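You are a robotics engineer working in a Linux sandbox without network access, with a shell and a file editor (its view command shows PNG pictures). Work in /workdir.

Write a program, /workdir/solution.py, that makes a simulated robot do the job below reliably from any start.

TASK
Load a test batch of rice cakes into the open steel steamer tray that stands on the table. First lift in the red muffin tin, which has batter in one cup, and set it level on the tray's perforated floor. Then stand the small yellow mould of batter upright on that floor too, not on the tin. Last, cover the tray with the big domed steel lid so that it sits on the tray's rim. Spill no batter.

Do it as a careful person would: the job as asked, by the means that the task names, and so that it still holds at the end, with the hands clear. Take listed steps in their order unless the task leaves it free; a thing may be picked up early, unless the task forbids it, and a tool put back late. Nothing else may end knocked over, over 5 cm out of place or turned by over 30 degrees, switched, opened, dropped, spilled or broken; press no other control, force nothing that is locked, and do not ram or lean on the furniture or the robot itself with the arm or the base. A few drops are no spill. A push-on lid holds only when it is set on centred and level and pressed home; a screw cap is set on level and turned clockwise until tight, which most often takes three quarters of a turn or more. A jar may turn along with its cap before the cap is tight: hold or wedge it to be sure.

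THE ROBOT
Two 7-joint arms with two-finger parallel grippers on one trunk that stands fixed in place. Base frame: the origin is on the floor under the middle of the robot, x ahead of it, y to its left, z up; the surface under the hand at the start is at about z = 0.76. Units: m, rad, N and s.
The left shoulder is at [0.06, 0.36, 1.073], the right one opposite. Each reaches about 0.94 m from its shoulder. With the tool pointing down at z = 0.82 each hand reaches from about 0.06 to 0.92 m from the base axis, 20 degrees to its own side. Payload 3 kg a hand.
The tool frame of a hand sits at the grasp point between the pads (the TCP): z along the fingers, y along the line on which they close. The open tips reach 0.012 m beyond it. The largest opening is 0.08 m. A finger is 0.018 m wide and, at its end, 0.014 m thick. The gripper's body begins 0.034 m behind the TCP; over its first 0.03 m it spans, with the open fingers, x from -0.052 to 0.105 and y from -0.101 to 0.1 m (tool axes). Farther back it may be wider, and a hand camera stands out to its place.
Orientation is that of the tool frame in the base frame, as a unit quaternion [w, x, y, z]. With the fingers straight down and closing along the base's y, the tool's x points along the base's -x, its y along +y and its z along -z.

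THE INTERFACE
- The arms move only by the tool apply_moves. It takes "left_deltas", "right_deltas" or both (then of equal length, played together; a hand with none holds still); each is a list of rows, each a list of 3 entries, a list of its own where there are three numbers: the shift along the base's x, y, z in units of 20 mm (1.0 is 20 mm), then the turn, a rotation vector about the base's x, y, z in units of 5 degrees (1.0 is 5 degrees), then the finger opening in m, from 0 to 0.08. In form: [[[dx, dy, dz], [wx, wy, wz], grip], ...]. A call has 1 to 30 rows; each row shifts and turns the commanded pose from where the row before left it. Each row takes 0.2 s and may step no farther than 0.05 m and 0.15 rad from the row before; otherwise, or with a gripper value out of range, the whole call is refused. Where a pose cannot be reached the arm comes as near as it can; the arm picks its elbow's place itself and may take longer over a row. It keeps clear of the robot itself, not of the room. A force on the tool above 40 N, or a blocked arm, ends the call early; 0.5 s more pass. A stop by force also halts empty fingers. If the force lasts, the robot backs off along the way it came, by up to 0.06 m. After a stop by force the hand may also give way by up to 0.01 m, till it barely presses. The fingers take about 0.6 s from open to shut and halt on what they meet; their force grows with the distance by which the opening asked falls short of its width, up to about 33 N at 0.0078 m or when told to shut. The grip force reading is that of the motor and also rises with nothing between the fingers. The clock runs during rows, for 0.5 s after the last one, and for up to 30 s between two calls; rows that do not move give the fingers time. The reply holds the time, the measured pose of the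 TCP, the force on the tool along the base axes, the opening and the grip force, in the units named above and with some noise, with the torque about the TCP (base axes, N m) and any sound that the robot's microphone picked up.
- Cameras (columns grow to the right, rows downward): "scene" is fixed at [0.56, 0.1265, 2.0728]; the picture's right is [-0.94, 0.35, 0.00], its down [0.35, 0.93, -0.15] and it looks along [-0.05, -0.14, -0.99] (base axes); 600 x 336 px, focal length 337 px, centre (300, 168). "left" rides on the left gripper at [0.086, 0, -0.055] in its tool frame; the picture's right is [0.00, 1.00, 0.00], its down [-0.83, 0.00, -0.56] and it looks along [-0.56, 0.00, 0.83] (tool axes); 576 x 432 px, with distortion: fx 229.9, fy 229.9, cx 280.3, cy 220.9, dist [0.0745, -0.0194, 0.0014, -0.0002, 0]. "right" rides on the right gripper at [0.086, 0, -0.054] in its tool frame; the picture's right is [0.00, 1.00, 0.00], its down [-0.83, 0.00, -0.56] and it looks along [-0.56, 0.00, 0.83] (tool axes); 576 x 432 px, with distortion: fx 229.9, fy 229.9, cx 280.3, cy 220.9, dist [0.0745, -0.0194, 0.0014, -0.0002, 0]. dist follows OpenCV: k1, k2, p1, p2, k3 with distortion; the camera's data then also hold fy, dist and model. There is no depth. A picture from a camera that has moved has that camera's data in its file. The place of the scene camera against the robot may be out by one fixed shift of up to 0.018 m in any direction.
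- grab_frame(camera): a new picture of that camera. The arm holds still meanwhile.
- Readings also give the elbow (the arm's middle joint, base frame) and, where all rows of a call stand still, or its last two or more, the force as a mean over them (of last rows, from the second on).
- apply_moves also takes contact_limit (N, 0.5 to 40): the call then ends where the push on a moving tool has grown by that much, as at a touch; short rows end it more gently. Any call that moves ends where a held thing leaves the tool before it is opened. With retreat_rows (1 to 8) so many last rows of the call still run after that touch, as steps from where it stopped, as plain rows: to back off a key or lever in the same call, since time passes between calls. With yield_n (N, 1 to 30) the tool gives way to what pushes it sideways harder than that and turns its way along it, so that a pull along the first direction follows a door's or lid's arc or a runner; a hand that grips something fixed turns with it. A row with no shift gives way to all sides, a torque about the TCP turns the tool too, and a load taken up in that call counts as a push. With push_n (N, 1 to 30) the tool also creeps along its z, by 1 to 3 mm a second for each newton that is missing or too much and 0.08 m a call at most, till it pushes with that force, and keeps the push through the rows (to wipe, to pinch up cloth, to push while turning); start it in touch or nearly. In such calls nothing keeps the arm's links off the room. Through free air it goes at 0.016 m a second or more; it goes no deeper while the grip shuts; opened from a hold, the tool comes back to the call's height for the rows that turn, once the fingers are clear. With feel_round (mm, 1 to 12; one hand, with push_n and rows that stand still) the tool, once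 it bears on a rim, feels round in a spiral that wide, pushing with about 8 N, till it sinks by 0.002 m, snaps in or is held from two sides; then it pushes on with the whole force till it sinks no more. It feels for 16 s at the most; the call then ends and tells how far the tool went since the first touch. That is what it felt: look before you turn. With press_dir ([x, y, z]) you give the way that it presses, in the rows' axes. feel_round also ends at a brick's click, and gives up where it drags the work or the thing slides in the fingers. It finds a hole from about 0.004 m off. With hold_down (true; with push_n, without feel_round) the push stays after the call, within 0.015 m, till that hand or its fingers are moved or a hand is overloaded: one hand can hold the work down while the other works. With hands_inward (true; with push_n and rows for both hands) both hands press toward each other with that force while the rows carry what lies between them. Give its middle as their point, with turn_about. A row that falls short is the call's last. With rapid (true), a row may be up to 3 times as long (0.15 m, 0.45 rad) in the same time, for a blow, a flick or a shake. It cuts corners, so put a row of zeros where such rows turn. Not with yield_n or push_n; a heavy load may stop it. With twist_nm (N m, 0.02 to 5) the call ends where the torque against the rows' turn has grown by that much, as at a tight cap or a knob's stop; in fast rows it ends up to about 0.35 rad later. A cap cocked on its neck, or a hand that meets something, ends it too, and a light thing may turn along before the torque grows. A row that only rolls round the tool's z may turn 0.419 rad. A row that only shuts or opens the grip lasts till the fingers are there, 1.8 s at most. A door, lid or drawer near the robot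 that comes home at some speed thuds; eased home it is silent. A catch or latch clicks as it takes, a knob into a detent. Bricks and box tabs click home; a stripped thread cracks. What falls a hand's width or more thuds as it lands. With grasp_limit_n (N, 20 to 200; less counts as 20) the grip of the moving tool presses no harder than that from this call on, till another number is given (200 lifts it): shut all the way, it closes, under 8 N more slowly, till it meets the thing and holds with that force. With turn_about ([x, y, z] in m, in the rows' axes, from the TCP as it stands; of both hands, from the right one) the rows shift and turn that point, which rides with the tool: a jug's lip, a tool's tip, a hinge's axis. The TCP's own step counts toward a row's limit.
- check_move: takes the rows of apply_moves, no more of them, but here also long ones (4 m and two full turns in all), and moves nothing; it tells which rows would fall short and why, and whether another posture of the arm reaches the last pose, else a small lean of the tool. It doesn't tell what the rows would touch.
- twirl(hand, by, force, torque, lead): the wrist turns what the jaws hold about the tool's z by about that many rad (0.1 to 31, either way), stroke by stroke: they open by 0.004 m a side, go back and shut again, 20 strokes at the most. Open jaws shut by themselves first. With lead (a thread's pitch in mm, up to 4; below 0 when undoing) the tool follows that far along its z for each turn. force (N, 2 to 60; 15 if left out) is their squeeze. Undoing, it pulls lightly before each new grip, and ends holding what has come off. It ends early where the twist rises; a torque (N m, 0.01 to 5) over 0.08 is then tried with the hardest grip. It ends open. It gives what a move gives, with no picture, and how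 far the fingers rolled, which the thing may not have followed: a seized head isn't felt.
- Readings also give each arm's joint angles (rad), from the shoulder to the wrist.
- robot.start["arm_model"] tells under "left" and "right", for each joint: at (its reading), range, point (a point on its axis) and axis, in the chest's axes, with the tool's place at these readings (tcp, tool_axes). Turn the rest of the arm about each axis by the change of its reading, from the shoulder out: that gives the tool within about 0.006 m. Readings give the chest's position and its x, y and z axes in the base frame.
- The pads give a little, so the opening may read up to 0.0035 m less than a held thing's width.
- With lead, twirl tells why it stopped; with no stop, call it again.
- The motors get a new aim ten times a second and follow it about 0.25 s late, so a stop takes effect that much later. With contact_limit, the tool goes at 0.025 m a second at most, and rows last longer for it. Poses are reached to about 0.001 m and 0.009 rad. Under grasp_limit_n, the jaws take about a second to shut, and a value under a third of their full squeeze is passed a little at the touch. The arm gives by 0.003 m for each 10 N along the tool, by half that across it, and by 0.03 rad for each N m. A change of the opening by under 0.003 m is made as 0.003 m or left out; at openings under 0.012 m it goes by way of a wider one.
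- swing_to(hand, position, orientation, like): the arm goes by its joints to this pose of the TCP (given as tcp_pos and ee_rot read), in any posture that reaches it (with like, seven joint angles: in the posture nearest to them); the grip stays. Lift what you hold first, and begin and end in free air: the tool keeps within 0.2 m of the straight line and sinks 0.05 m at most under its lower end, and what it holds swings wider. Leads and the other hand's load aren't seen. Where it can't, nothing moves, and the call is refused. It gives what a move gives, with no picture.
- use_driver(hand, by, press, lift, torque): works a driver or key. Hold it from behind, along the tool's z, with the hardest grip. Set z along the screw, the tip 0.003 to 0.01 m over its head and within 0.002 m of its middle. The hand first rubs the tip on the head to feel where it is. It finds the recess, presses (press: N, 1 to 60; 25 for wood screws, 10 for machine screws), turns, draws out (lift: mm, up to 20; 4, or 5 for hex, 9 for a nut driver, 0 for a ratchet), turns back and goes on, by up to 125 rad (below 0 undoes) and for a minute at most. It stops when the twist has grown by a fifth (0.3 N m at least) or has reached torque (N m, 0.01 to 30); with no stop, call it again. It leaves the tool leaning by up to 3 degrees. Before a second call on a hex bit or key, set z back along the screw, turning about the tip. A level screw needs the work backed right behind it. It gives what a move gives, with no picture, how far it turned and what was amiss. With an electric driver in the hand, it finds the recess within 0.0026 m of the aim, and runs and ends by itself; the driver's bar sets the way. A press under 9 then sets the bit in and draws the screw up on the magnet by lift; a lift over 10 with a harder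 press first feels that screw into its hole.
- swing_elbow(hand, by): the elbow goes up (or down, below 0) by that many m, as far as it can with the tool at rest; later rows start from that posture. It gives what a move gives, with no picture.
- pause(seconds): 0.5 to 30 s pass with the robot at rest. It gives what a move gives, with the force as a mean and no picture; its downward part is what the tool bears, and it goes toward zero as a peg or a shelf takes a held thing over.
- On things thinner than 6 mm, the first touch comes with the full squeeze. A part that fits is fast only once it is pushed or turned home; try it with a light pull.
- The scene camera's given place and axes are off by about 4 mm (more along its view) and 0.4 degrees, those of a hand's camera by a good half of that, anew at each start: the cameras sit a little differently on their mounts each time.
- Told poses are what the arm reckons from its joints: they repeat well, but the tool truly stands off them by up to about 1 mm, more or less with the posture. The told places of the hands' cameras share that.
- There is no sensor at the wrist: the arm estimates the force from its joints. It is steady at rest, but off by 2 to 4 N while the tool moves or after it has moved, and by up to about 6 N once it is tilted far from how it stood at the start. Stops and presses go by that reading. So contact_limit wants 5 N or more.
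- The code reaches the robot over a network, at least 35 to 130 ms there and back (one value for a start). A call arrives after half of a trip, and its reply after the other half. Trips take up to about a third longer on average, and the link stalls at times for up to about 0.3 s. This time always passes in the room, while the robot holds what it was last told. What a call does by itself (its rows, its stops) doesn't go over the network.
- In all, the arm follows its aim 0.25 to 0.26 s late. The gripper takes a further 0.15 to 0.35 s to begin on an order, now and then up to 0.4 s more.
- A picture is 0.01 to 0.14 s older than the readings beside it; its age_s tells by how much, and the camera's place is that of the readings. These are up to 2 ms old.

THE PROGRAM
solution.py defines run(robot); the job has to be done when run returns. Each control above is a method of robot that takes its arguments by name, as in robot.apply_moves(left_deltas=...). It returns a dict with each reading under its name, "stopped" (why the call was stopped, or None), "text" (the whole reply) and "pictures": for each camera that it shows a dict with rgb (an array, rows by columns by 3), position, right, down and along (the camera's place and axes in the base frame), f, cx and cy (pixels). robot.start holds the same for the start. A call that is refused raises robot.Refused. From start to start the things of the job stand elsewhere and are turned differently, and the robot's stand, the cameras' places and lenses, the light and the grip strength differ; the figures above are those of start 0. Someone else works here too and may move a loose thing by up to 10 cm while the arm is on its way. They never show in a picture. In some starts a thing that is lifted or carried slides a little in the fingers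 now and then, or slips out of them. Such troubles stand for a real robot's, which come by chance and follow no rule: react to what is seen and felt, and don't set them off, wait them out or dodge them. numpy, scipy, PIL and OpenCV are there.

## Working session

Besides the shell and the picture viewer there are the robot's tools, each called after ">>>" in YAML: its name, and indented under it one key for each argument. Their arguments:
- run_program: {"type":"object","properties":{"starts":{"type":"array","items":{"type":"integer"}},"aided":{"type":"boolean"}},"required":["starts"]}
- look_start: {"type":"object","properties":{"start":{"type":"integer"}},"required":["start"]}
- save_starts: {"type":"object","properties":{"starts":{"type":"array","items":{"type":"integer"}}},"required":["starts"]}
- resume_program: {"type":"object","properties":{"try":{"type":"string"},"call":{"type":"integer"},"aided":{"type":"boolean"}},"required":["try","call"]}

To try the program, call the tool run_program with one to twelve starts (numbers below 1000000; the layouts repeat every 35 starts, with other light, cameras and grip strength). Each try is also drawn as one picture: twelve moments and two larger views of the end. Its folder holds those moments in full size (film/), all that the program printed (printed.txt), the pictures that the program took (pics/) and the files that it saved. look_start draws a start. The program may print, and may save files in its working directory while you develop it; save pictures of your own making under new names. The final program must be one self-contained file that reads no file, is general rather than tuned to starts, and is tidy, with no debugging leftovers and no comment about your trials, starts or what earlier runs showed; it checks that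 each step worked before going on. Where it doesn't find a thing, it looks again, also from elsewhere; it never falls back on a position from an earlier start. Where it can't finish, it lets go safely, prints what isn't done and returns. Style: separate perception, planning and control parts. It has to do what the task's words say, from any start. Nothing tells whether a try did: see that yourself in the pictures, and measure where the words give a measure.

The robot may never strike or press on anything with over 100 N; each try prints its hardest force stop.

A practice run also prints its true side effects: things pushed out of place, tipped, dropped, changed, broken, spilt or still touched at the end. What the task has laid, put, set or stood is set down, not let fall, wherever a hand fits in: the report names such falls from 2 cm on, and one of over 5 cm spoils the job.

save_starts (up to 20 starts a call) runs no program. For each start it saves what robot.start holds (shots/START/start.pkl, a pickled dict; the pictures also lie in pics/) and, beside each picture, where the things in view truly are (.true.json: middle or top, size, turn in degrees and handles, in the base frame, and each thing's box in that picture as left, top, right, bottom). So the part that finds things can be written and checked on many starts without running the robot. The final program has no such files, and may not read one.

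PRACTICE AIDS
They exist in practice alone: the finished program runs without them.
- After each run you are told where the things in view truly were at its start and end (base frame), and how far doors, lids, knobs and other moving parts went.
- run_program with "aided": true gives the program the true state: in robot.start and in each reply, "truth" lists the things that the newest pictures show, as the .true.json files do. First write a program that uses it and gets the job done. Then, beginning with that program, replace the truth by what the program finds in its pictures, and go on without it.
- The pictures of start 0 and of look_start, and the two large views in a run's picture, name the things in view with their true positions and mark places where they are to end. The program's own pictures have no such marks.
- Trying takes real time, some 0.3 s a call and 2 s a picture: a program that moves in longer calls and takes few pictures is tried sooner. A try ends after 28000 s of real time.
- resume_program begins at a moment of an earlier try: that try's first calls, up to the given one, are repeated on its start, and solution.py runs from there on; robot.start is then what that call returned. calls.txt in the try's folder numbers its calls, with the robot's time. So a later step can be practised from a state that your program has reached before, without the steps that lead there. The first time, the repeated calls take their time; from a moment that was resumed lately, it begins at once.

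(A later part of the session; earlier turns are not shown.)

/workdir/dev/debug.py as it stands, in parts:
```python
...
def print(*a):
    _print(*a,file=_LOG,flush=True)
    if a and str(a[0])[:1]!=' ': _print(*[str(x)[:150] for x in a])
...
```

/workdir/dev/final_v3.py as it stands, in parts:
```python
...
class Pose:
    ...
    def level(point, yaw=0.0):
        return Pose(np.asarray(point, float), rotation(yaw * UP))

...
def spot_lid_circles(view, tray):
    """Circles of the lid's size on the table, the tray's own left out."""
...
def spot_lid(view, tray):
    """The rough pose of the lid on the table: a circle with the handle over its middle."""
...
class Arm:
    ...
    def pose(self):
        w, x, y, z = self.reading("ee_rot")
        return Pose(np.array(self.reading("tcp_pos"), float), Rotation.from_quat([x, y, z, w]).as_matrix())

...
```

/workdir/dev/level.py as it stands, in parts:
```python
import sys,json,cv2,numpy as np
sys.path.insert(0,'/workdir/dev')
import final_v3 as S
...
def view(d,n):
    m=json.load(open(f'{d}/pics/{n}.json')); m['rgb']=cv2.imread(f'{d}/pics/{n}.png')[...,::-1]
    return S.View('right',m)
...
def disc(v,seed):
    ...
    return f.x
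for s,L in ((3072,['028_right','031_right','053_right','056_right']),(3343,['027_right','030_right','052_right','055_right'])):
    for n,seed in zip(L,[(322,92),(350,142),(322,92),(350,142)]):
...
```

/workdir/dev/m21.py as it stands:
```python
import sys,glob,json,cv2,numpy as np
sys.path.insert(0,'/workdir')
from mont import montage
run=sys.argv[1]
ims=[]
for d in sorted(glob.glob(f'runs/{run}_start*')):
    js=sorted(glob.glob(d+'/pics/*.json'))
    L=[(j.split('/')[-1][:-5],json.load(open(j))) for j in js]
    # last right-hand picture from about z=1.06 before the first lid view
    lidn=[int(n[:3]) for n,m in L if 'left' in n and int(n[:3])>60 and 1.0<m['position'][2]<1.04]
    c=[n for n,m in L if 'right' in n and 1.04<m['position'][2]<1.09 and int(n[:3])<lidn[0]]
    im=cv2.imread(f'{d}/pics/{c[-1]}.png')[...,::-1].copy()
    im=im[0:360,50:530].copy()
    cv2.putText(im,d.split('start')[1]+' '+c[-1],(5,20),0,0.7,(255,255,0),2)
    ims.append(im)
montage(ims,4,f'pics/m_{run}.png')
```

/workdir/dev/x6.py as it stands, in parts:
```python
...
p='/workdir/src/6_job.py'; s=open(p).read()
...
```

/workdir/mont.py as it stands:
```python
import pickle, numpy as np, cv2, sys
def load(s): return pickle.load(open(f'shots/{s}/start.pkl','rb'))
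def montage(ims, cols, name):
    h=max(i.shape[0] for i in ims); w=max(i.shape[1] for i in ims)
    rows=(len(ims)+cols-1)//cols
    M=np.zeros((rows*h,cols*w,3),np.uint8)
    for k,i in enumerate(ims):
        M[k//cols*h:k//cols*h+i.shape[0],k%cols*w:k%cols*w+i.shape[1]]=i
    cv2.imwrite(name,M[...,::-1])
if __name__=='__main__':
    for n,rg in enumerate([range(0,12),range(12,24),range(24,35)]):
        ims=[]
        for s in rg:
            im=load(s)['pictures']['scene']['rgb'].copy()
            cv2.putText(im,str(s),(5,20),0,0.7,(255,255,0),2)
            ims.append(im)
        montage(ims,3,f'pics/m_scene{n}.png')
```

>>> run_program:
  starts: [4026,4064,4101,4139,4177,4215,4252,4290,4330,4368,4406,4444]

```text
start 4026: the program ran to its end; ended at 159 s after 100 calls; force stops 0; side effects: none; picture: runs/043_start4026/film.png
truly, at the start (base frame, m): spare muffin tin middle [0.36, -0.28, 0.776], turned 0.0 degrees; upper steamer tray top [0.72, -0.1, 0.763], turned -70.0 degrees; puto mould middle [0.346, -0.05, 0.775], turned 160.0 degrees; steamer lid middle [0.47, 0.3, 0.874], turned -90.0 degrees; rim of the upper steamer tray top [0.72, -0.1, 0.866], turned -78.0 degrees
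truly, at the end (base frame, m): steamer lid middle [0.721, -0.101, 0.984], turned -35.0 degrees; anthurium leaf middle [0.912, -0.454, 1.012], turned to 0.1 degrees (shut -25.0, open 35.0); anthurium flower middle [0.976, -0.507, 1.108], turned to 0.0 degrees (shut -25.0, open 35.0); part-topped muffin tin middle [0.64, -0.552, 0.776], turned 127.0 degrees
truly, parts that move: anthurium leaf turns from -25 (shut) to 35 (open) degrees: 0 at the start, 0 to 0.1 on the way, 0.1 at the end; anthurium leaf turns from -25 (shut) to 35 (open) degrees: 0.1 at the start, 0.1 to 0.1 on the way, 0.1 at the end; anthurium leaf turns from -25 (shut) to 35 (open) degrees: 0 at the start, 0 to 0 on the way, 0 at the end; anthurium leaf turns from -25 (shut) to 35 (open) degrees: 0 at the start, 0 to 0 on the way, 0 at the end; anthurium flower turns from -25 (shut) to 35 (open) degrees: -0 at the start, -0 to -0 on the way, -0 at the end; anthurium leaf turns from -25 (shut) to 35 (open) degrees: 0.1 at the start, 0.1 to 0.1 on the way, 0.1 at the end; anthurium leaf turns from -25 (shut) to 35 (open) degrees: 0.1 at the start, 0.1 to 0.1 on the way, 0.1 at the end; anthurium flower turns from -25 (shut) to 35 (open) degrees: 0 at the start, 0 to 0 on the way, 0 at the end
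Done: the tin and the mould stand in the tray, and the lid sits on its rim.

start 4064: the program ran to its end; ended at 164 s after 100 calls; force stops 0; side effects: none; picture: runs/043_start4064/film.png
truly, at the start (base frame, m): spare muffin tin middle [0.36, -0.28, 0.776], turned 0.0 degrees; upper steamer tray top [0.72, -0.1, 0.763], turned -70.0 degrees; puto mould middle [0.31, -0.009, 0.775], turned 143.0 degrees; steamer lid middle [0.47, 0.3, 0.874], turned -90.0 degrees; rim of the upper steamer tray top [0.72, -0.1, 0.866], turned -78.0 degrees; upper steamer tray middle [0.72, -0.1, 0.85], turned -70.0 degrees
truly, at the end (base frame, m): steamer lid middle [0.72, -0.101, 0.984], turned -35.0 degrees; anthurium leaf middle [0.912, -0.454, 1.012], turned to 0.1 degrees (shut -25.0, open 35.0); anthurium flower middle [0.976, -0.507, 1.108], turned to 0.0 degrees (shut -25.0, open 35.0); part-topped muffin tin middle [0.64, -0.552, 0.776], turned 127.0 degrees
truly, parts that move: anthurium leaf turns from -25 (shut) to 35 (open) degrees: 0 at the start, 0 to 0.1 on the way, 0.1 at the end; anthurium leaf turns from -25 (shut) to 35 (open) degrees: 0.1 at the start, 0.1 to 0.1 on the way, 0.1 at the end; anthurium leaf turns from -25 (shut) to 35 (open) degrees: 0 at the start, 0 to 0 on the way, 0 at the end; anthurium leaf turns from -25 (shut) to 35 (open) degrees: 0 at the start, 0 to 0 on the way, 0 at the end; anthurium flower turns from -25 (shut) to 35 (open) degrees: -0 at the start, -0 to -0 on the way, -0 at the end; anthurium leaf turns from -25 (shut) to 35 (open) degrees: 0.1 at the start, 0.1 to 0.1 on the way, 0.1 at the end; anthurium leaf turns from -25 (shut) to 35 (open) degrees: 0.1 at the start, 0.1 to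 0.1 on the way, 0.1 at the end; anthurium flower turns from -25 (shut) to 35 (open) degrees: 0 at the start, 0 to 0 on the way, 0 at the end
Done: the tin and the mould stand in the tray, and the lid sits on its rim.

start 4101: the program ran to its end; ended at 172 s after 103 calls; force stops 0; side effects: none; picture: runs/043_start4101/film.png
truly, at the start (base frame, m): spare muffin tin middle [0.36, -0.33, 0.776], turned 0.0 degrees; upper steamer tray top [0.72, -0.15, 0.763], turned -70.0 degrees; puto mould middle [0.295, -0.142, 0.775], turned -97.0 degrees; steamer lid middle [0.47, 0.25, 0.874], turned -90.0 degrees; rim of the upper steamer tray top [0.72, -0.15, 0.866], turned -78.0 degrees; anthurium leaf middle [0.912, -0.503, 1.012], turned to 0.1 degrees (shut -25.0, open 35.0)
truly, at the end (base frame, m): steamer lid middle [0.721, -0.15, 0.984], turned -37.0 degrees; anthurium leaf middle [0.912, -0.503, 1.012], turned to 0.1 degrees (shut -25.0, open 35.0); anthurium flower middle [0.976, -0.557, 1.108], turned to 0.0 degrees (shut -25.0, open 35.0)
truly, parts that move: anthurium leaf turns from -25 (shut) to 35 (open) degrees: 0.1 at the start, 0.1 to 0.1 on the way, 0.1 at the end; anthurium leaf turns from -25 (shut) to 35 (open) degrees: 0.1 at the start, 0.1 to 0.1 on the way, 0.1 at the end; anthurium leaf turns from -25 (shut) to 35 (open) degrees: 0 at the start, 0 to 0 on the way, 0 at the end; anthurium leaf turns from -25 (shut) to 35 (open) degrees: 0 at the start, 0 to 0 on the way, 0 at the end; anthurium flower turns from -25 (shut) to 35 (open) degrees: -0 at the start, -0 to -0 on the way, -0 at the end; anthurium leaf turns from -25 (shut) to 35 (open) degrees: 0.1 at the start, 0.1 to 0.1 on the way,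 0.1 at the end; anthurium leaf turns from -25 (shut) to 35 (open) degrees: 0.1 at the start, 0.1 to 0.1 on the way, 0.1 at the end; anthurium flower turns from -25 (shut) to 35 (open) degrees: 0 at the start, 0 to 0 on the way, 0 at the end
Done: the tin and the mould stand in the tray, and the lid sits on its rim.

start 4139: the program ran to its end; ended at 164 s after 100 calls; force stops 0; side effects: none; picture: runs/043_start4139/film.png
truly, at the start (base frame, m): spare muffin tin middle [0.36, -0.28, 0.776], turned 0.0 degrees; upper steamer tray top [0.72, -0.1, 0.763], turned -70.0 degrees; puto mould middle [0.343, -0.001, 0.775], turned -8.0 degrees; steamer lid middle [0.47, 0.3, 0.874], turned -90.0 degrees; rim of the upper steamer tray top [0.72, -0.1, 0.866], turned -78.0 degrees; upper steamer tray middle [0.72, -0.1, 0.85], turned -70.0 degrees
truly, at the end (base frame, m): steamer lid middle [0.719, -0.101, 0.984], turned -35.0 degrees; anthurium leaf middle [0.912, -0.454, 1.012], turned to 0.1 degrees (shut -25.0, open 35.0); anthurium flower middle [0.976, -0.507, 1.108], turned to 0.0 degrees (shut -25.0, open 35.0); part-topped muffin tin middle [0.64, -0.552, 0.776], turned 127.0 degrees
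truly, parts that move: anthurium leaf turns from -25 (shut) to 35 (open) degrees: 0.1 at the start, 0.1 to 0.1 on the way, 0.1 at the end; anthurium leaf turns from -25 (shut) to 35 (open) degrees: 0 at the start, 0 to 0 on the way, 0 at the end; anthurium leaf turns from -25 (shut) to 35 (open) degrees: 0 at the start, 0 to 0 on the way, 0 at the end; anthurium flower turns from -25 (shut) to 35 (open) degrees: -0 at the start, -0 to -0 on the way, -0 at the end; anthurium leaf turns from -25 (shut) to 35 (open) degrees: 0.1 at the start, 0.1 to 0.1 on the way, 0.1 at the end; anthurium leaf turns from -25 (shut) to 35 (open) degrees: 0.1 at the start, 0.1 to 0.1 on the way, 0.1 at the end; anthurium flower turns from -25 (shut) to 35 (open) degrees: 0 at the start, 0 to 0 on the way, 0 at the end; anthurium leaf turns from -25 (shut) to 35 (open) degrees: 0.1 at the start, 0.1 to 0.1 on the way, 0.1 at the end
Done: the tin and the mould stand in the tray, and the lid sits on its rim.

start 4177: the program ran to its end; ended at 163 s after 103 calls; force stops 0; side effects: none; picture: runs/043_start4177/film.png
truly, at the start (base frame, m): spare muffin tin middle [0.36, -0.33, 0.776], turned 0.0 degrees; upper steamer tray top [0.72, -0.15, 0.763], turned -70.0 degrees; puto mould middle [0.31, -0.064, 0.775], turned -71.0 degrees; steamer lid middle [0.47, 0.25, 0.874], turned -90.0 degrees; rim of the upper steamer tray top [0.72, -0.15, 0.866], turned -78.0 degrees
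truly, at the end (base frame, m): steamer lid middle [0.72, -0.153, 0.984], turned -38.0 degrees; anthurium leaf middle [0.912, -0.503, 1.012], turned to 0.1 degrees (shut -25.0, open 35.0); anthurium flower middle [0.976, -0.557, 1.108], turned to 0.0 degrees (shut -25.0, open 35.0)
truly, parts that move: anthurium leaf turns from -25 (shut) to 35 (open) degrees: 0 at the start, 0 to 0.1 on the way, 0.1 at the end; anthurium leaf turns from -25 (shut) to 35 (open) degrees: 0.1 at the start, 0.1 to 0.1 on the way, 0.1 at the end; anthurium leaf turns from -25 (shut) to 35 (open) degrees: 0 at the start, 0 to 0 on the way, 0 at the end; anthurium leaf turns from -25 (shut) to 35 (open) degrees: 0 at the start, 0 to 0 on the way, 0 at the end; anthurium flower turns from -25 (shut) to 35 (open) degrees: -0 at the start, -0 to -0 on the way, -0 at the end; anthurium leaf turns from -25 (shut) to 35 (open) degrees: 0.1 at the start, 0.1 to 0.1 on the way, 0.1 at the end; anthurium leaf turns from -25 (shut) to 35 (open) degrees: 0.1 at the start, 0.1 to 0.1 on the way, 0.1 at the end; anthurium flower turns from -25 (shut) to 35 (open) degrees: 0 at the start, 0 to 0 on the way, 0 at the end
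Done: the tin and the mould stand in the tray, and the lid sits on its rim.

start 4215: the program ran to its end; ended at 163 s after 100 calls; force stops 0; side effects: none; picture: runs/043_start4215/film.png
truly, at the start (base frame, m): spare muffin tin middle [0.36, -0.28, 0.776], turned 0.0 degrees; upper steamer tray top [0.72, -0.1, 0.763], turned -70.0 degrees; puto mould middle [0.349, -0.095, 0.775], turned 84.0 degrees; steamer lid middle [0.47, 0.3, 0.874], turned -90.0 degrees; rim of the upper steamer tray top [0.72, -0.1, 0.866], turned -78.0 degrees
truly, at the end (base frame, m): steamer lid middle [0.72, -0.101, 0.984], turned -35.0 degrees; anthurium leaf middle [0.912, -0.453, 1.012], turned to 0.1 degrees (shut -25.0, open 35.0); anthurium flower middle [0.976, -0.507, 1.108], turned to 0.0 degrees (shut -25.0, open 35.0); part-topped muffin tin middle [0.64, -0.552, 0.776], turned 127.0 degrees
truly, parts that move: anthurium leaf turns from -25 (shut) to 35 (open) degrees: 0.1 at the start, 0.1 to 0.1 on the way, 0.1 at the end; anthurium leaf turns from -25 (shut) to 35 (open) degrees: 0 at the start, 0 to 0 on the way, 0 at the end; anthurium leaf turns from -25 (shut) to 35 (open) degrees: 0 at the start, 0 to 0 on the way, 0 at the end; anthurium flower turns from -25 (shut) to 35 (open) degrees: -0 at the start, -0 to -0 on the way, -0 at the end; anthurium leaf turns from -25 (shut) to 35 (open) degrees: 0.1 at the start, 0.1 to 0.1 on the way, 0.1 at the end; anthurium leaf turns from -25 (shut) to 35 (open) degrees: 0.1 at the start, 0.1 to 0.1 on the way, 0.1 at the end; anthurium flower turns from -25 (shut) to 35 (open) degrees: 0 at the start, 0 to 0 on the way, 0 at the end; anthurium leaf turns from -25 (shut) to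 35 (open) degrees: 0.1 at the start, 0.1 to 0.1 on the way, 0.1 at the end
Done: the tin and the mould stand in the tray, and the lid sits on its rim.

start 4252: the program ran to its end; ended at 174 s after 104 calls; force stops 0; side effects: none; picture: runs/043_start4252/film.png
truly, at the start (base frame, m): spare muffin tin middle [0.36, -0.23, 0.776], turned 0.0 degrees; upper steamer tray top [0.72, -0.05, 0.763], turned -70.0 degrees; puto mould middle [0.33, 0.071, 0.775], turned -109.0 degrees; steamer lid middle [0.47, 0.35, 0.874], turned -90.0 degrees; rim of the upper steamer tray top [0.72, -0.05, 0.866], turned -78.0 degrees; anthurium leaf middle [0.912, -0.404, 1.012], turned to 0.1 degrees (shut -25.0, open 35.0)
truly, at the end (base frame, m): steamer lid middle [0.72, -0.051, 0.984], turned -32.0 degrees; anthurium leaf middle [0.912, -0.404, 1.012], turned to 0.1 degrees (shut -25.0, open 35.0); anthurium flower middle [0.976, -0.457, 1.108], turned to 0.0 degrees (shut -25.0, open 35.0); anthurium flower middle [1.035, -0.328, 1.143], turned to -0.0 degrees (shut -25.0, open 35.0); anthurium leaf middle [0.94, -0.473, 0.93], turned to 0.1 degrees (shut -25.0, open 35.0); part-topped muffin tin middle [0.64, -0.502, 0.776], turned 127.0 degrees
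truly, parts that move: anthurium leaf turns from -25 (shut) to 35 (open) degrees: 0.1 at the start, 0 to 0.1 on the way, 0 at the end; anthurium leaf turns from -25 (shut) to 35 (open) degrees: 0 at the start, 0 to 0 on the way, 0 at the end; anthurium leaf turns from -25 (shut) to 35 (open) degrees: 0.1 at the start, 0.1 to 0.1 on the way, 0.1 at the end; anthurium leaf turns from -25 (shut) to 35 (open) degrees: 0 at the start, 0 to 0 on the way, 0 at the end; anthurium flower turns from -25 (shut) to 35 (open) degrees: -0 at the start, -0 to -0 on the way, -0 at the end; anthurium leaf turns from -25 (shut) to 35 (open) degrees: 0.1 at the start, 0.1 to 0.1 on the way, 0.1 at the end; anthurium leaf turns from -25 (shut) to 35 (open) degrees: 0.1 at the start, 0.1 to 0.1 on the way, 0.1 at the end; anthurium flower turns from -25 (shut) to 35 (open) degrees: 0 at the start, 0 to 0 on the way, 0 at the end
Done: the tin and the mould stand in the tray, and the lid sits on its rim.

start 4290: the program ran to its end; ended at 165 s after 104 calls; force stops 0; side effects: none; picture: runs/043_start4290/film.png
truly, at the start (base frame, m): spare muffin tin middle [0.41, -0.33, 0.776], turned 0.0 degrees; upper steamer tray top [0.77, -0.15, 0.763], turned -70.0 degrees; puto mould middle [0.299, -0.023, 0.775], turned -5.0 degrees; steamer lid middle [0.52, 0.25, 0.874], turned -90.0 degrees; rim of the upper steamer tray top [0.77, -0.15, 0.866], turned -78.0 degrees
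truly, at the end (base frame, m): steamer lid middle [0.771, -0.15, 0.984], turned -36.0 degrees; anthurium leaf middle [0.962, -0.504, 1.012], turned to 0.1 degrees (shut -25.0, open 35.0); anthurium flower middle [1.026, -0.557, 1.108], turned to 0.0 degrees (shut -25.0, open 35.0)
truly, parts that move: anthurium leaf turns from -25 (shut) to 35 (open) degrees: 0 at the start, 0 to 0 on the way, 0 at the end; anthurium leaf turns from -25 (shut) to 35 (open) degrees: 0.1 at the start, 0.1 to 0.1 on the way, 0.1 at the end; anthurium leaf turns from -25 (shut) to 35 (open) degrees: 0 at the start, 0 to 0 on the way, 0 at the end; anthurium flower turns from -25 (shut) to 35 (open) degrees: -0 at the start, -0 to -0 on the way, -0 at the end; anthurium leaf turns from -25 (shut) to 35 (open) degrees: 0.1 at the start, 0.1 to 0.1 on the way, 0.1 at the end; anthurium leaf turns from -25 (shut) to 35 (open) degrees: 0.1 at the start, 0.1 to 0.1 on the way, 0.1 at the end; anthurium flower turns from -25 (shut) to 35 (open) degrees: 0 at the start, 0 to 0 on the way, 0 at the end; anthurium leaf turns from -25 (shut) to 35 (open) degrees: 0.1 at the start, 0.1 to 0.1 on the way, 0.1 at the end
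Done: the tin and the mould stand in the tray, and the lid sits on its rim.

start 4330: the program ran to its end; ended at 170 s after 100 calls; force stops 0; side effects: none; picture: runs/043_start4330/film.png
truly, at the start (base frame, m): spare muffin tin middle [0.36, -0.28, 0.776], turned 0.0 degrees; upper steamer tray top [0.72, -0.1, 0.763], turned -70.0 degrees; puto mould middle [0.298, -0.072, 0.775], turned 149.0 degrees; steamer lid middle [0.47, 0.3, 0.874], turned -90.0 degrees; rim of the upper steamer tray top [0.72, -0.1, 0.866], turned -78.0 degrees; part-topped muffin tin middle [0.64, -0.552, 0.776], turned 127.0 degrees; upper steamer tray middle [0.72, -0.1, 0.85], turned -70.0 degrees; anthurium leaf middle [0.912, -0.453, 1.012], turned to 0.1 degrees (shut -25.0, open 35.0)
truly, at the end (base frame, m): steamer lid middle [0.72, -0.101, 0.984], turned -35.0 degrees; anthurium leaf middle [0.912, -0.453, 1.012], turned to 0.1 degrees (shut -25.0, open 35.0); anthurium flower middle [0.976, -0.507, 1.108], turned to 0.0 degrees (shut -25.0, open 35.0); part-topped muffin tin middle [0.64, -0.552, 0.776], turned 127.0 degrees
truly, parts that move: anthurium leaf turns from -25 (shut) to 35 (open) degrees: 0.1 at the start, 0 to 0.1 on the way, 0.1 at the end; anthurium leaf turns from -25 (shut) to 35 (open) degrees: 0.1 at the start, 0.1 to 0.1 on the way, 0.1 at the end; anthurium leaf turns from -25 (shut) to 35 (open) degrees: 0 at the start, 0 to 0 on the way, 0 at the end; anthurium leaf turns from -25 (shut) to 35 (open) degrees: 0 at the start, 0 to 0 on the way, 0 at the end; anthurium flower turns from -25 (shut) to 35 (open) degrees: -0 at the start, -0 to -0 on the way, -0 at the end; anthurium leaf turns from -25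 (shut) to 35 (open) degrees: 0.1 at the start, 0.1 to 0.1 on the way, 0.1 at the end; anthurium leaf turns from -25 (shut) to 35 (open) degrees: 0.1 at the start, 0.1 to 0.1 on the way, 0.1 at the end; anthurium flower turns from -25 (shut) to 35 (open) degrees: 0 at the start, 0 to 0 on the way, 0 at the end
Done: the tin and the mould stand in the tray, and the lid sits on its rim.

start 4368: the program ran to its end; ended at 165 s after 101 calls; force stops 0; side effects: none; picture: runs/043_start4368/film.png
truly, at the start (base frame, m): spare muffin tin middle [0.41, -0.23, 0.776], turned 0.0 degrees; upper steamer tray top [0.77, -0.05, 0.763], turned -70.0 degrees; puto mould middle [0.341, 0.019, 0.775], turned -92.0 degrees; steamer lid middle [0.52, 0.35, 0.874], turned -90.0 degrees; rim of the upper steamer tray top [0.77, -0.05, 0.866], turned -78.0 degrees; anthurium leaf middle [0.962, -0.403, 1.012], turned to 0.1 degrees (shut -25.0, open 35.0); part-topped muffin tin middle [0.69, -0.502, 0.776], turned 127.0 degrees; upper steamer tray middle [0.77, -0.05, 0.85], turned -70.0 degrees
truly, at the end (base frame, m): steamer lid middle [0.771, -0.05, 0.984], turned -30.0 degrees; anthurium leaf middle [0.962, -0.403, 1.012], turned to 0.1 degrees (shut -25.0, open 35.0); anthurium flower middle [1.026, -0.457, 1.108], turned to 0.0 degrees (shut -25.0, open 35.0); anthurium flower middle [1.085, -0.328, 1.143], turned to -0.0 degrees (shut -25.0, open 35.0); part-topped muffin tin middle [0.69, -0.502, 0.776], turned 127.0 degrees; anthurium leaf middle [0.99, -0.473, 0.93], turned to 0.1 degrees (shut -25.0, open 35.0)
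truly, parts that move: anthurium leaf turns from -25 (shut) to 35 (open) degrees: 0.1 at the start, 0 to 0.1 on the way, 0 at the end; anthurium leaf turns from -25 (shut) to 35 (open) degrees: 0 at the start, 0 to 0 on the way, 0 at the end; anthurium leaf turns from -25 (shut) to 35 (open) degrees: 0.1 at the start, 0.1 to 0.1 on the way, 0.1 at the end; anthurium leaf turns from -25 (shut) to 35 (open) degrees: 0 at the start, 0 to 0 on the way, 0 at the end; anthurium flower turns from -25 (shut) to 35 (open) degrees: -0 at the start, -0 to -0 on the way, -0 at the end; anthurium leaf turns from -25 (shut) to 35 (open) degrees: 0.1 at the start, 0.1 to 0.1 on the way, 0.1 at the end; anthurium leaf turns from -25 (shut) to 35 (open) degrees: 0.1 at the start, 0.1 to 0.1 on the way, 0.1 at the end; anthurium flower turns from -25 (shut) to 35 (open) degrees: 0 at the start, 0 to 0 on the way, 0 at the end
Done: the tin and the mould stand in the tray, and the lid sits on its rim.

start 4406: the program ran to its end; ended at 195 s after 123 calls; force stops 0; side effects: none; picture: runs/043_start4406/film.png
truly, at the start (base frame, m): spare muffin tin middle [0.36, -0.28, 0.776], turned 0.0 degrees; upper steamer tray top [0.72, -0.1, 0.763], turned -70.0 degrees; puto mould middle [0.255, -0.071, 0.775], turned -43.0 degrees; steamer lid middle [0.47, 0.3, 0.874], turned -90.0 degrees; rim of the upper steamer tray top [0.72, -0.1, 0.866], turned -78.0 degrees; upper steamer tray middle [0.72, -0.1, 0.85], turned -70.0 degrees
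truly, at the end (base frame, m): steamer lid middle [0.72, -0.101, 0.984], turned -35.0 degrees; anthurium leaf middle [0.912, -0.454, 1.012], turned to 0.1 degrees (shut -25.0, open 35.0); anthurium flower middle [0.976, -0.507, 1.108], turned to 0.0 degrees (shut -25.0, open 35.0); part-topped muffin tin middle [0.64, -0.552, 0.776], turned 127.0 degrees
truly, parts that move: anthurium leaf turns from -25 (shut) to 35 (open) degrees: 0.1 at the start, 0.1 to 0.1 on the way, 0.1 at the end; anthurium leaf turns from -25 (shut) to 35 (open) degrees: 0 at the start, 0 to 0 on the way, 0 at the end; anthurium leaf turns from -25 (shut) to 35 (open) degrees: 0 at the start, 0 to 0 on the way, 0 at the end; anthurium flower turns from -25 (shut) to 35 (open) degrees: -0 at the start, -0 to -0 on the way, -0 at the end; anthurium leaf turns from -25 (shut) to 35 (open) degrees: 0.1 at the start, 0.1 to 0.1 on the way, 0.1 at the end; anthurium leaf turns from -25 (shut) to 35 (open) degrees: 0.1 at the start, 0.1 to 0.1 on the way, 0.1 at the end; anthurium flower turns from -25 (shut) to 35 (open) degrees: 0 at the start, 0 to 0 on the way, 0 at the end; anthurium leaf turns from -25 (shut) to 35 (open) degrees: 0.1 at the start, 0.1 to 0.1 on the way, 0.1 at the end
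While setting the tin on the tray's floor: it slipped out of the fingers.
Done: the tin and the mould stand in the tray, and the lid sits on its rim.

start 4444: the program ran to its end; ended at 226 s after 138 calls; force stops 0; side effects: none; picture: runs/043_start4444/film.png
truly, at the start (base frame, m): spare muffin tin middle [0.41, -0.23, 0.776], turned 0.0 degrees; upper steamer tray top [0.77, -0.05, 0.763], turned -70.0 degrees; puto mould middle [0.365, -0.045, 0.775], turned 68.0 degrees; steamer lid middle [0.52, 0.35, 0.874], turned -90.0 degrees; rim of the upper steamer tray top [0.77, -0.05, 0.866], turned -78.0 degrees
truly, at the end (base frame, m): steamer lid middle [0.771, -0.05, 0.984], turned -30.0 degrees; anthurium leaf middle [0.962, -0.404, 1.012], turned to 0.1 degrees (shut -25.0, open 35.0); anthurium flower middle [1.026, -0.457, 1.108], turned to 0.0 degrees (shut -25.0, open 35.0); anthurium flower middle [1.085, -0.328, 1.143], turned to -0.0 degrees (shut -25.0, open 35.0); part-topped muffin tin middle [0.69, -0.502, 0.776], turned 127.0 degrees; anthurium leaf middle [0.99, -0.473, 0.93], turned to 0.1 degrees (shut -25.0, open 35.0)
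truly, parts that move: anthurium leaf turns from -25 (shut) to 35 (open) degrees: 0 at the start, 0 to 0.1 on the way, 0.1 at the end; anthurium leaf turns from -25 (shut) to 35 (open) degrees: 0.1 at the start, 0.1 to 0.1 on the way, 0.1 at the end; anthurium leaf turns from -25 (shut) to 35 (open) degrees: 0 at the start, 0 to 0 on the way, 0 at the end; anthurium leaf turns from -25 (shut) to 35 (open) degrees: 0 at the start, 0 to 0 on the way, 0 at the end; anthurium flower turns from -25 (shut) to 35 (open) degrees: -0 at the start, -0 to -0 on the way, -0 at the end; anthurium leaf turns from -25 (shut) to 35 (open) degrees: 0.1 at the start, 0.1 to 0.1 on the way, 0.1 at the end; anthurium leaf turns from -25 (shut) to 35 (open) degrees: 0.1 at the start, 0.1 to 0.1 on the way, 0.1 at the end; anthurium flower turns from -25 (shut) to 35 (open) degrees: 0 at the start, 0 to 0 on the way, 0 at the end
While setting the tin on the tray's floor: it slipped out of the fingers.
While covering the tray with the lid: the lid's handle is not where it was expected.
Done: the tin and the mould stand in the tray, and the lid sits on its rim.
```

```bash
cd /workdir && python dev/m21.py 043; for s in 4406 4444; do echo == $s; ls runs/043_start$s/pics | grep png | tr '\n' ' '; echo; sed -n 22,45p runs/043_start$s/calls.txt | tr '\n' ';'; echo; done
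```

```text
== 4406
000_left.png 000_right.png 000_scene.png 002_right.png 004_right.png 007_right.png 011_left.png 013_left.png 015_left.png 017_right.png 019_left.png 022_right.png 024_left.png 028_right.png 030_right.png 047_right.png 049_left.png 053_right.png 055_right.png 065_left.png 072_right.png 075_right.png 077_left.png 081_right.png 083_right.png 093_left.png 100_right.png 104_left.png 106_left.png 108_left.png 111_left.png 119_left.png 121_right.png 126_right.png 129_left.png 130_right.png 132_left.png 133_right.png 140_left.png 143_left.png 145_right.png 
22 35.3 s apply_moves;23 35.4 s grab_frame;24 37.5 s apply_moves;25 37.5 s grab_frame;26 39.4 s apply_moves;27 42.0 s apply_moves;28 43.7 s apply_moves;29 44.9 s apply_moves;30 46.5 s apply_moves;31 47.2 s apply_moves;32 48.6 s apply_moves;33 50.2 s apply_moves;34 52.0 s apply_moves;35 53.3 s apply_moves;36 55.6 s apply_moves;37 58.4 s apply_moves;38 58.5 s grab_frame;39 59.7 s apply_moves;40 59.8 s grab_frame;41 60.9 s check_move;42 64.3 s apply_moves;43 64.4 s grab_frame;44 66.5 s apply_moves;45 66.5 s grab_frame;
== 4444
000_left.png 000_right.png 000_scene.png 002_right.png 005_right.png 008_right.png 012_left.png 014_left.png 017_left.png 018_right.png 020_left.png 023_right.png 025_left.png 029_right.png 032_right.png 049_right.png 051_left.png 055_right.png 058_right.png 068_left.png 077_right.png 079_right.png 082_left.png 085_right.png 088_right.png 098_left.png 105_right.png 109_left.png 111_left.png 113_left.png 120_left.png 124_left.png 126_left.png 129_left.png 131_left.png 139_left.png 141_right.png 146_right.png 149_left.png 150_right.png 152_left.png 153_right.png 160_left.png 162_left.png 164_right.png 
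22 40.0 s apply_moves;23 40.2 s grab_frame;24 42.2 s apply_moves;25 42.3 s grab_frame;26 44.2 s apply_moves;27 46.6 s apply_moves;28 47.8 s apply_moves;29 49.0 s apply_moves;30 50.6 s apply_moves;31 52.0 s apply_moves;32 52.8 s apply_moves;33 54.2 s apply_moves;34 55.6 s apply_moves;35 56.6 s apply_moves;36 57.9 s apply_moves;37 60.3 s apply_moves;38 63.1 s apply_moves;39 63.2 s grab_frame;40 64.6 s apply_moves;41 64.7 s grab_frame;42 65.8 s check_move;43 69.2 s apply_moves;44 69.3 s grab_frame;45 71.3 s apply_moves;
```

View /workdir/pics/m_043.png

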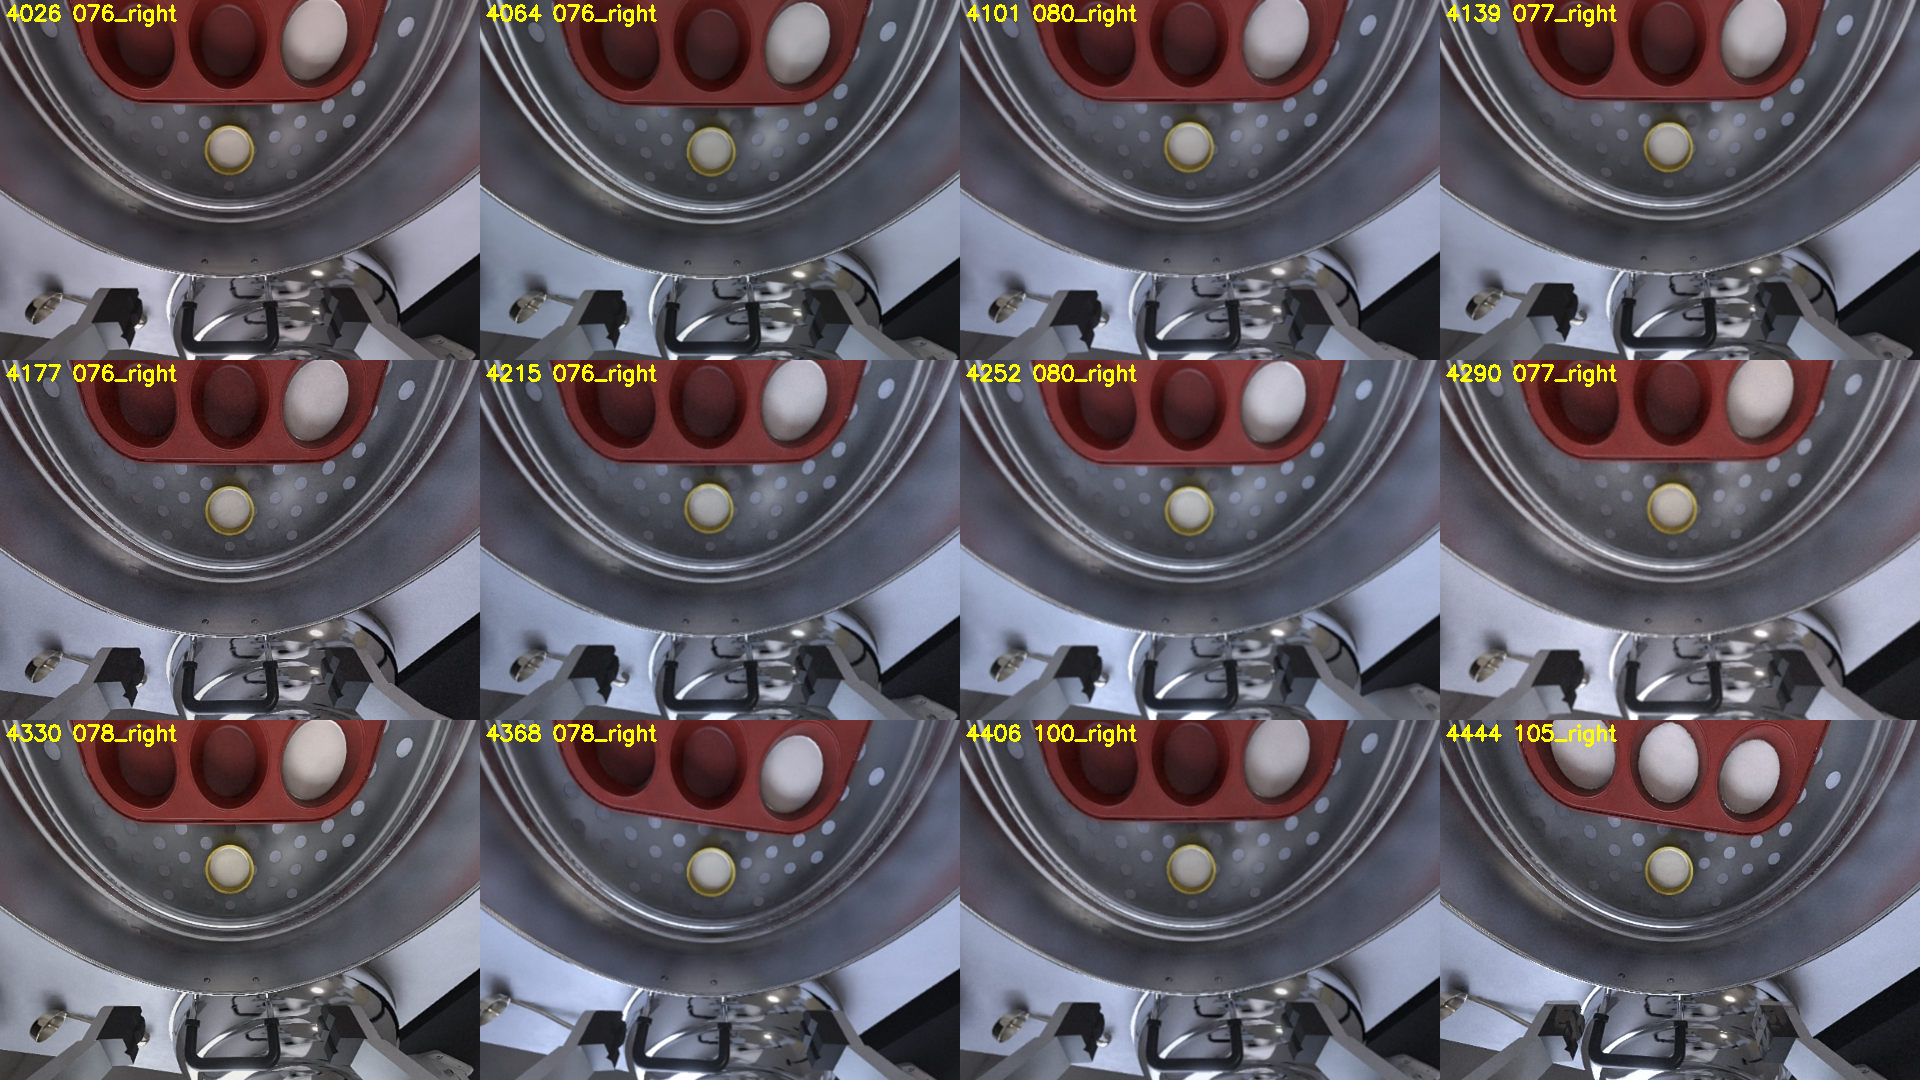

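View /workdir/runs/043_start4444/film.png

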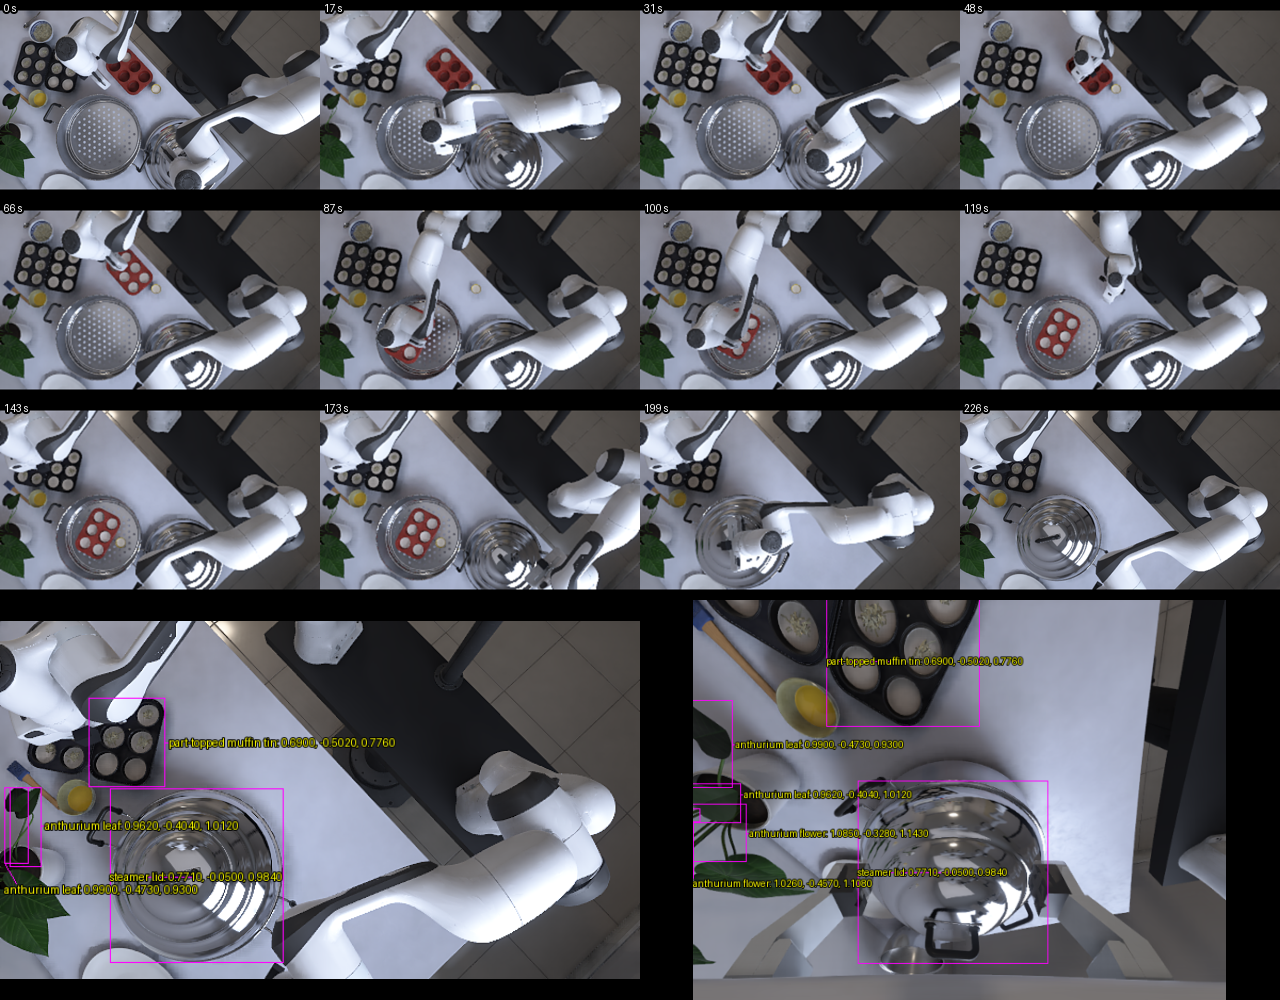

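```bash
cd /workdir && cat > dev/chk4444.py <<'E'
import sys,json,cv2,numpy as np
sys.path.insert(0,'/workdir/dev'); sys.path.insert(0,'/workdir')
import final_v3 as S
from mont import montage
src=open('/workdir/dev/level.py').read().split("for s,L in")[0]
exec(src)
d='/workdir/runs/043_start4444'
for n,seed in zip(['029_right','032_right','055_right','058_right'],[(322,92),(350,142),(322,92),(350,142)]):
    v=view(d,n); print(n,'disc radius mm',round(disc(v,seed)[2]*1000,2))
tray=S.Pose.level([0.77,-0.05,0.76],np.radians(-70))
for n in ['020_left','120_left']:
    v=view(d,n); p=S.spot_lid(v,tray)
    print(n,[(c.pose.p.round(3),round(float(c.support),2)) for c in S.spot_lid_circles(v,tray)], p and (p.p.round(3),round(np.degrees(p.yaw),1)))
ims=[]
for n in ['020_left','111_left','113_left','120_left','124_left','126_left','032_right','058_right']:
    im=cv2.imread(f'{d}/pics/{n}.png')[...,::-1].copy(); cv2.putText(im,n,(5,20),0,0.7,(255,255,0),2); ims.append(im)
montage(ims,4,'/workdir/pics/c4444.png')
E
python dev/chk4444.py
```

```text
029_right disc radius mm 30.13
032_right disc radius mm 29.72
055_right disc radius mm 29.55
058_right disc radius mm 28.89
020_left [(array([0.54 , 0.362, 0.774]), 0.86)] (array([0.519, 0.344, 0.978]), np.float64(90.0))
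120_left [(array([0.54 , 0.362, 0.774]), 0.87)] (array([0.519, 0.344, 0.978]), np.float64(90.0))
```

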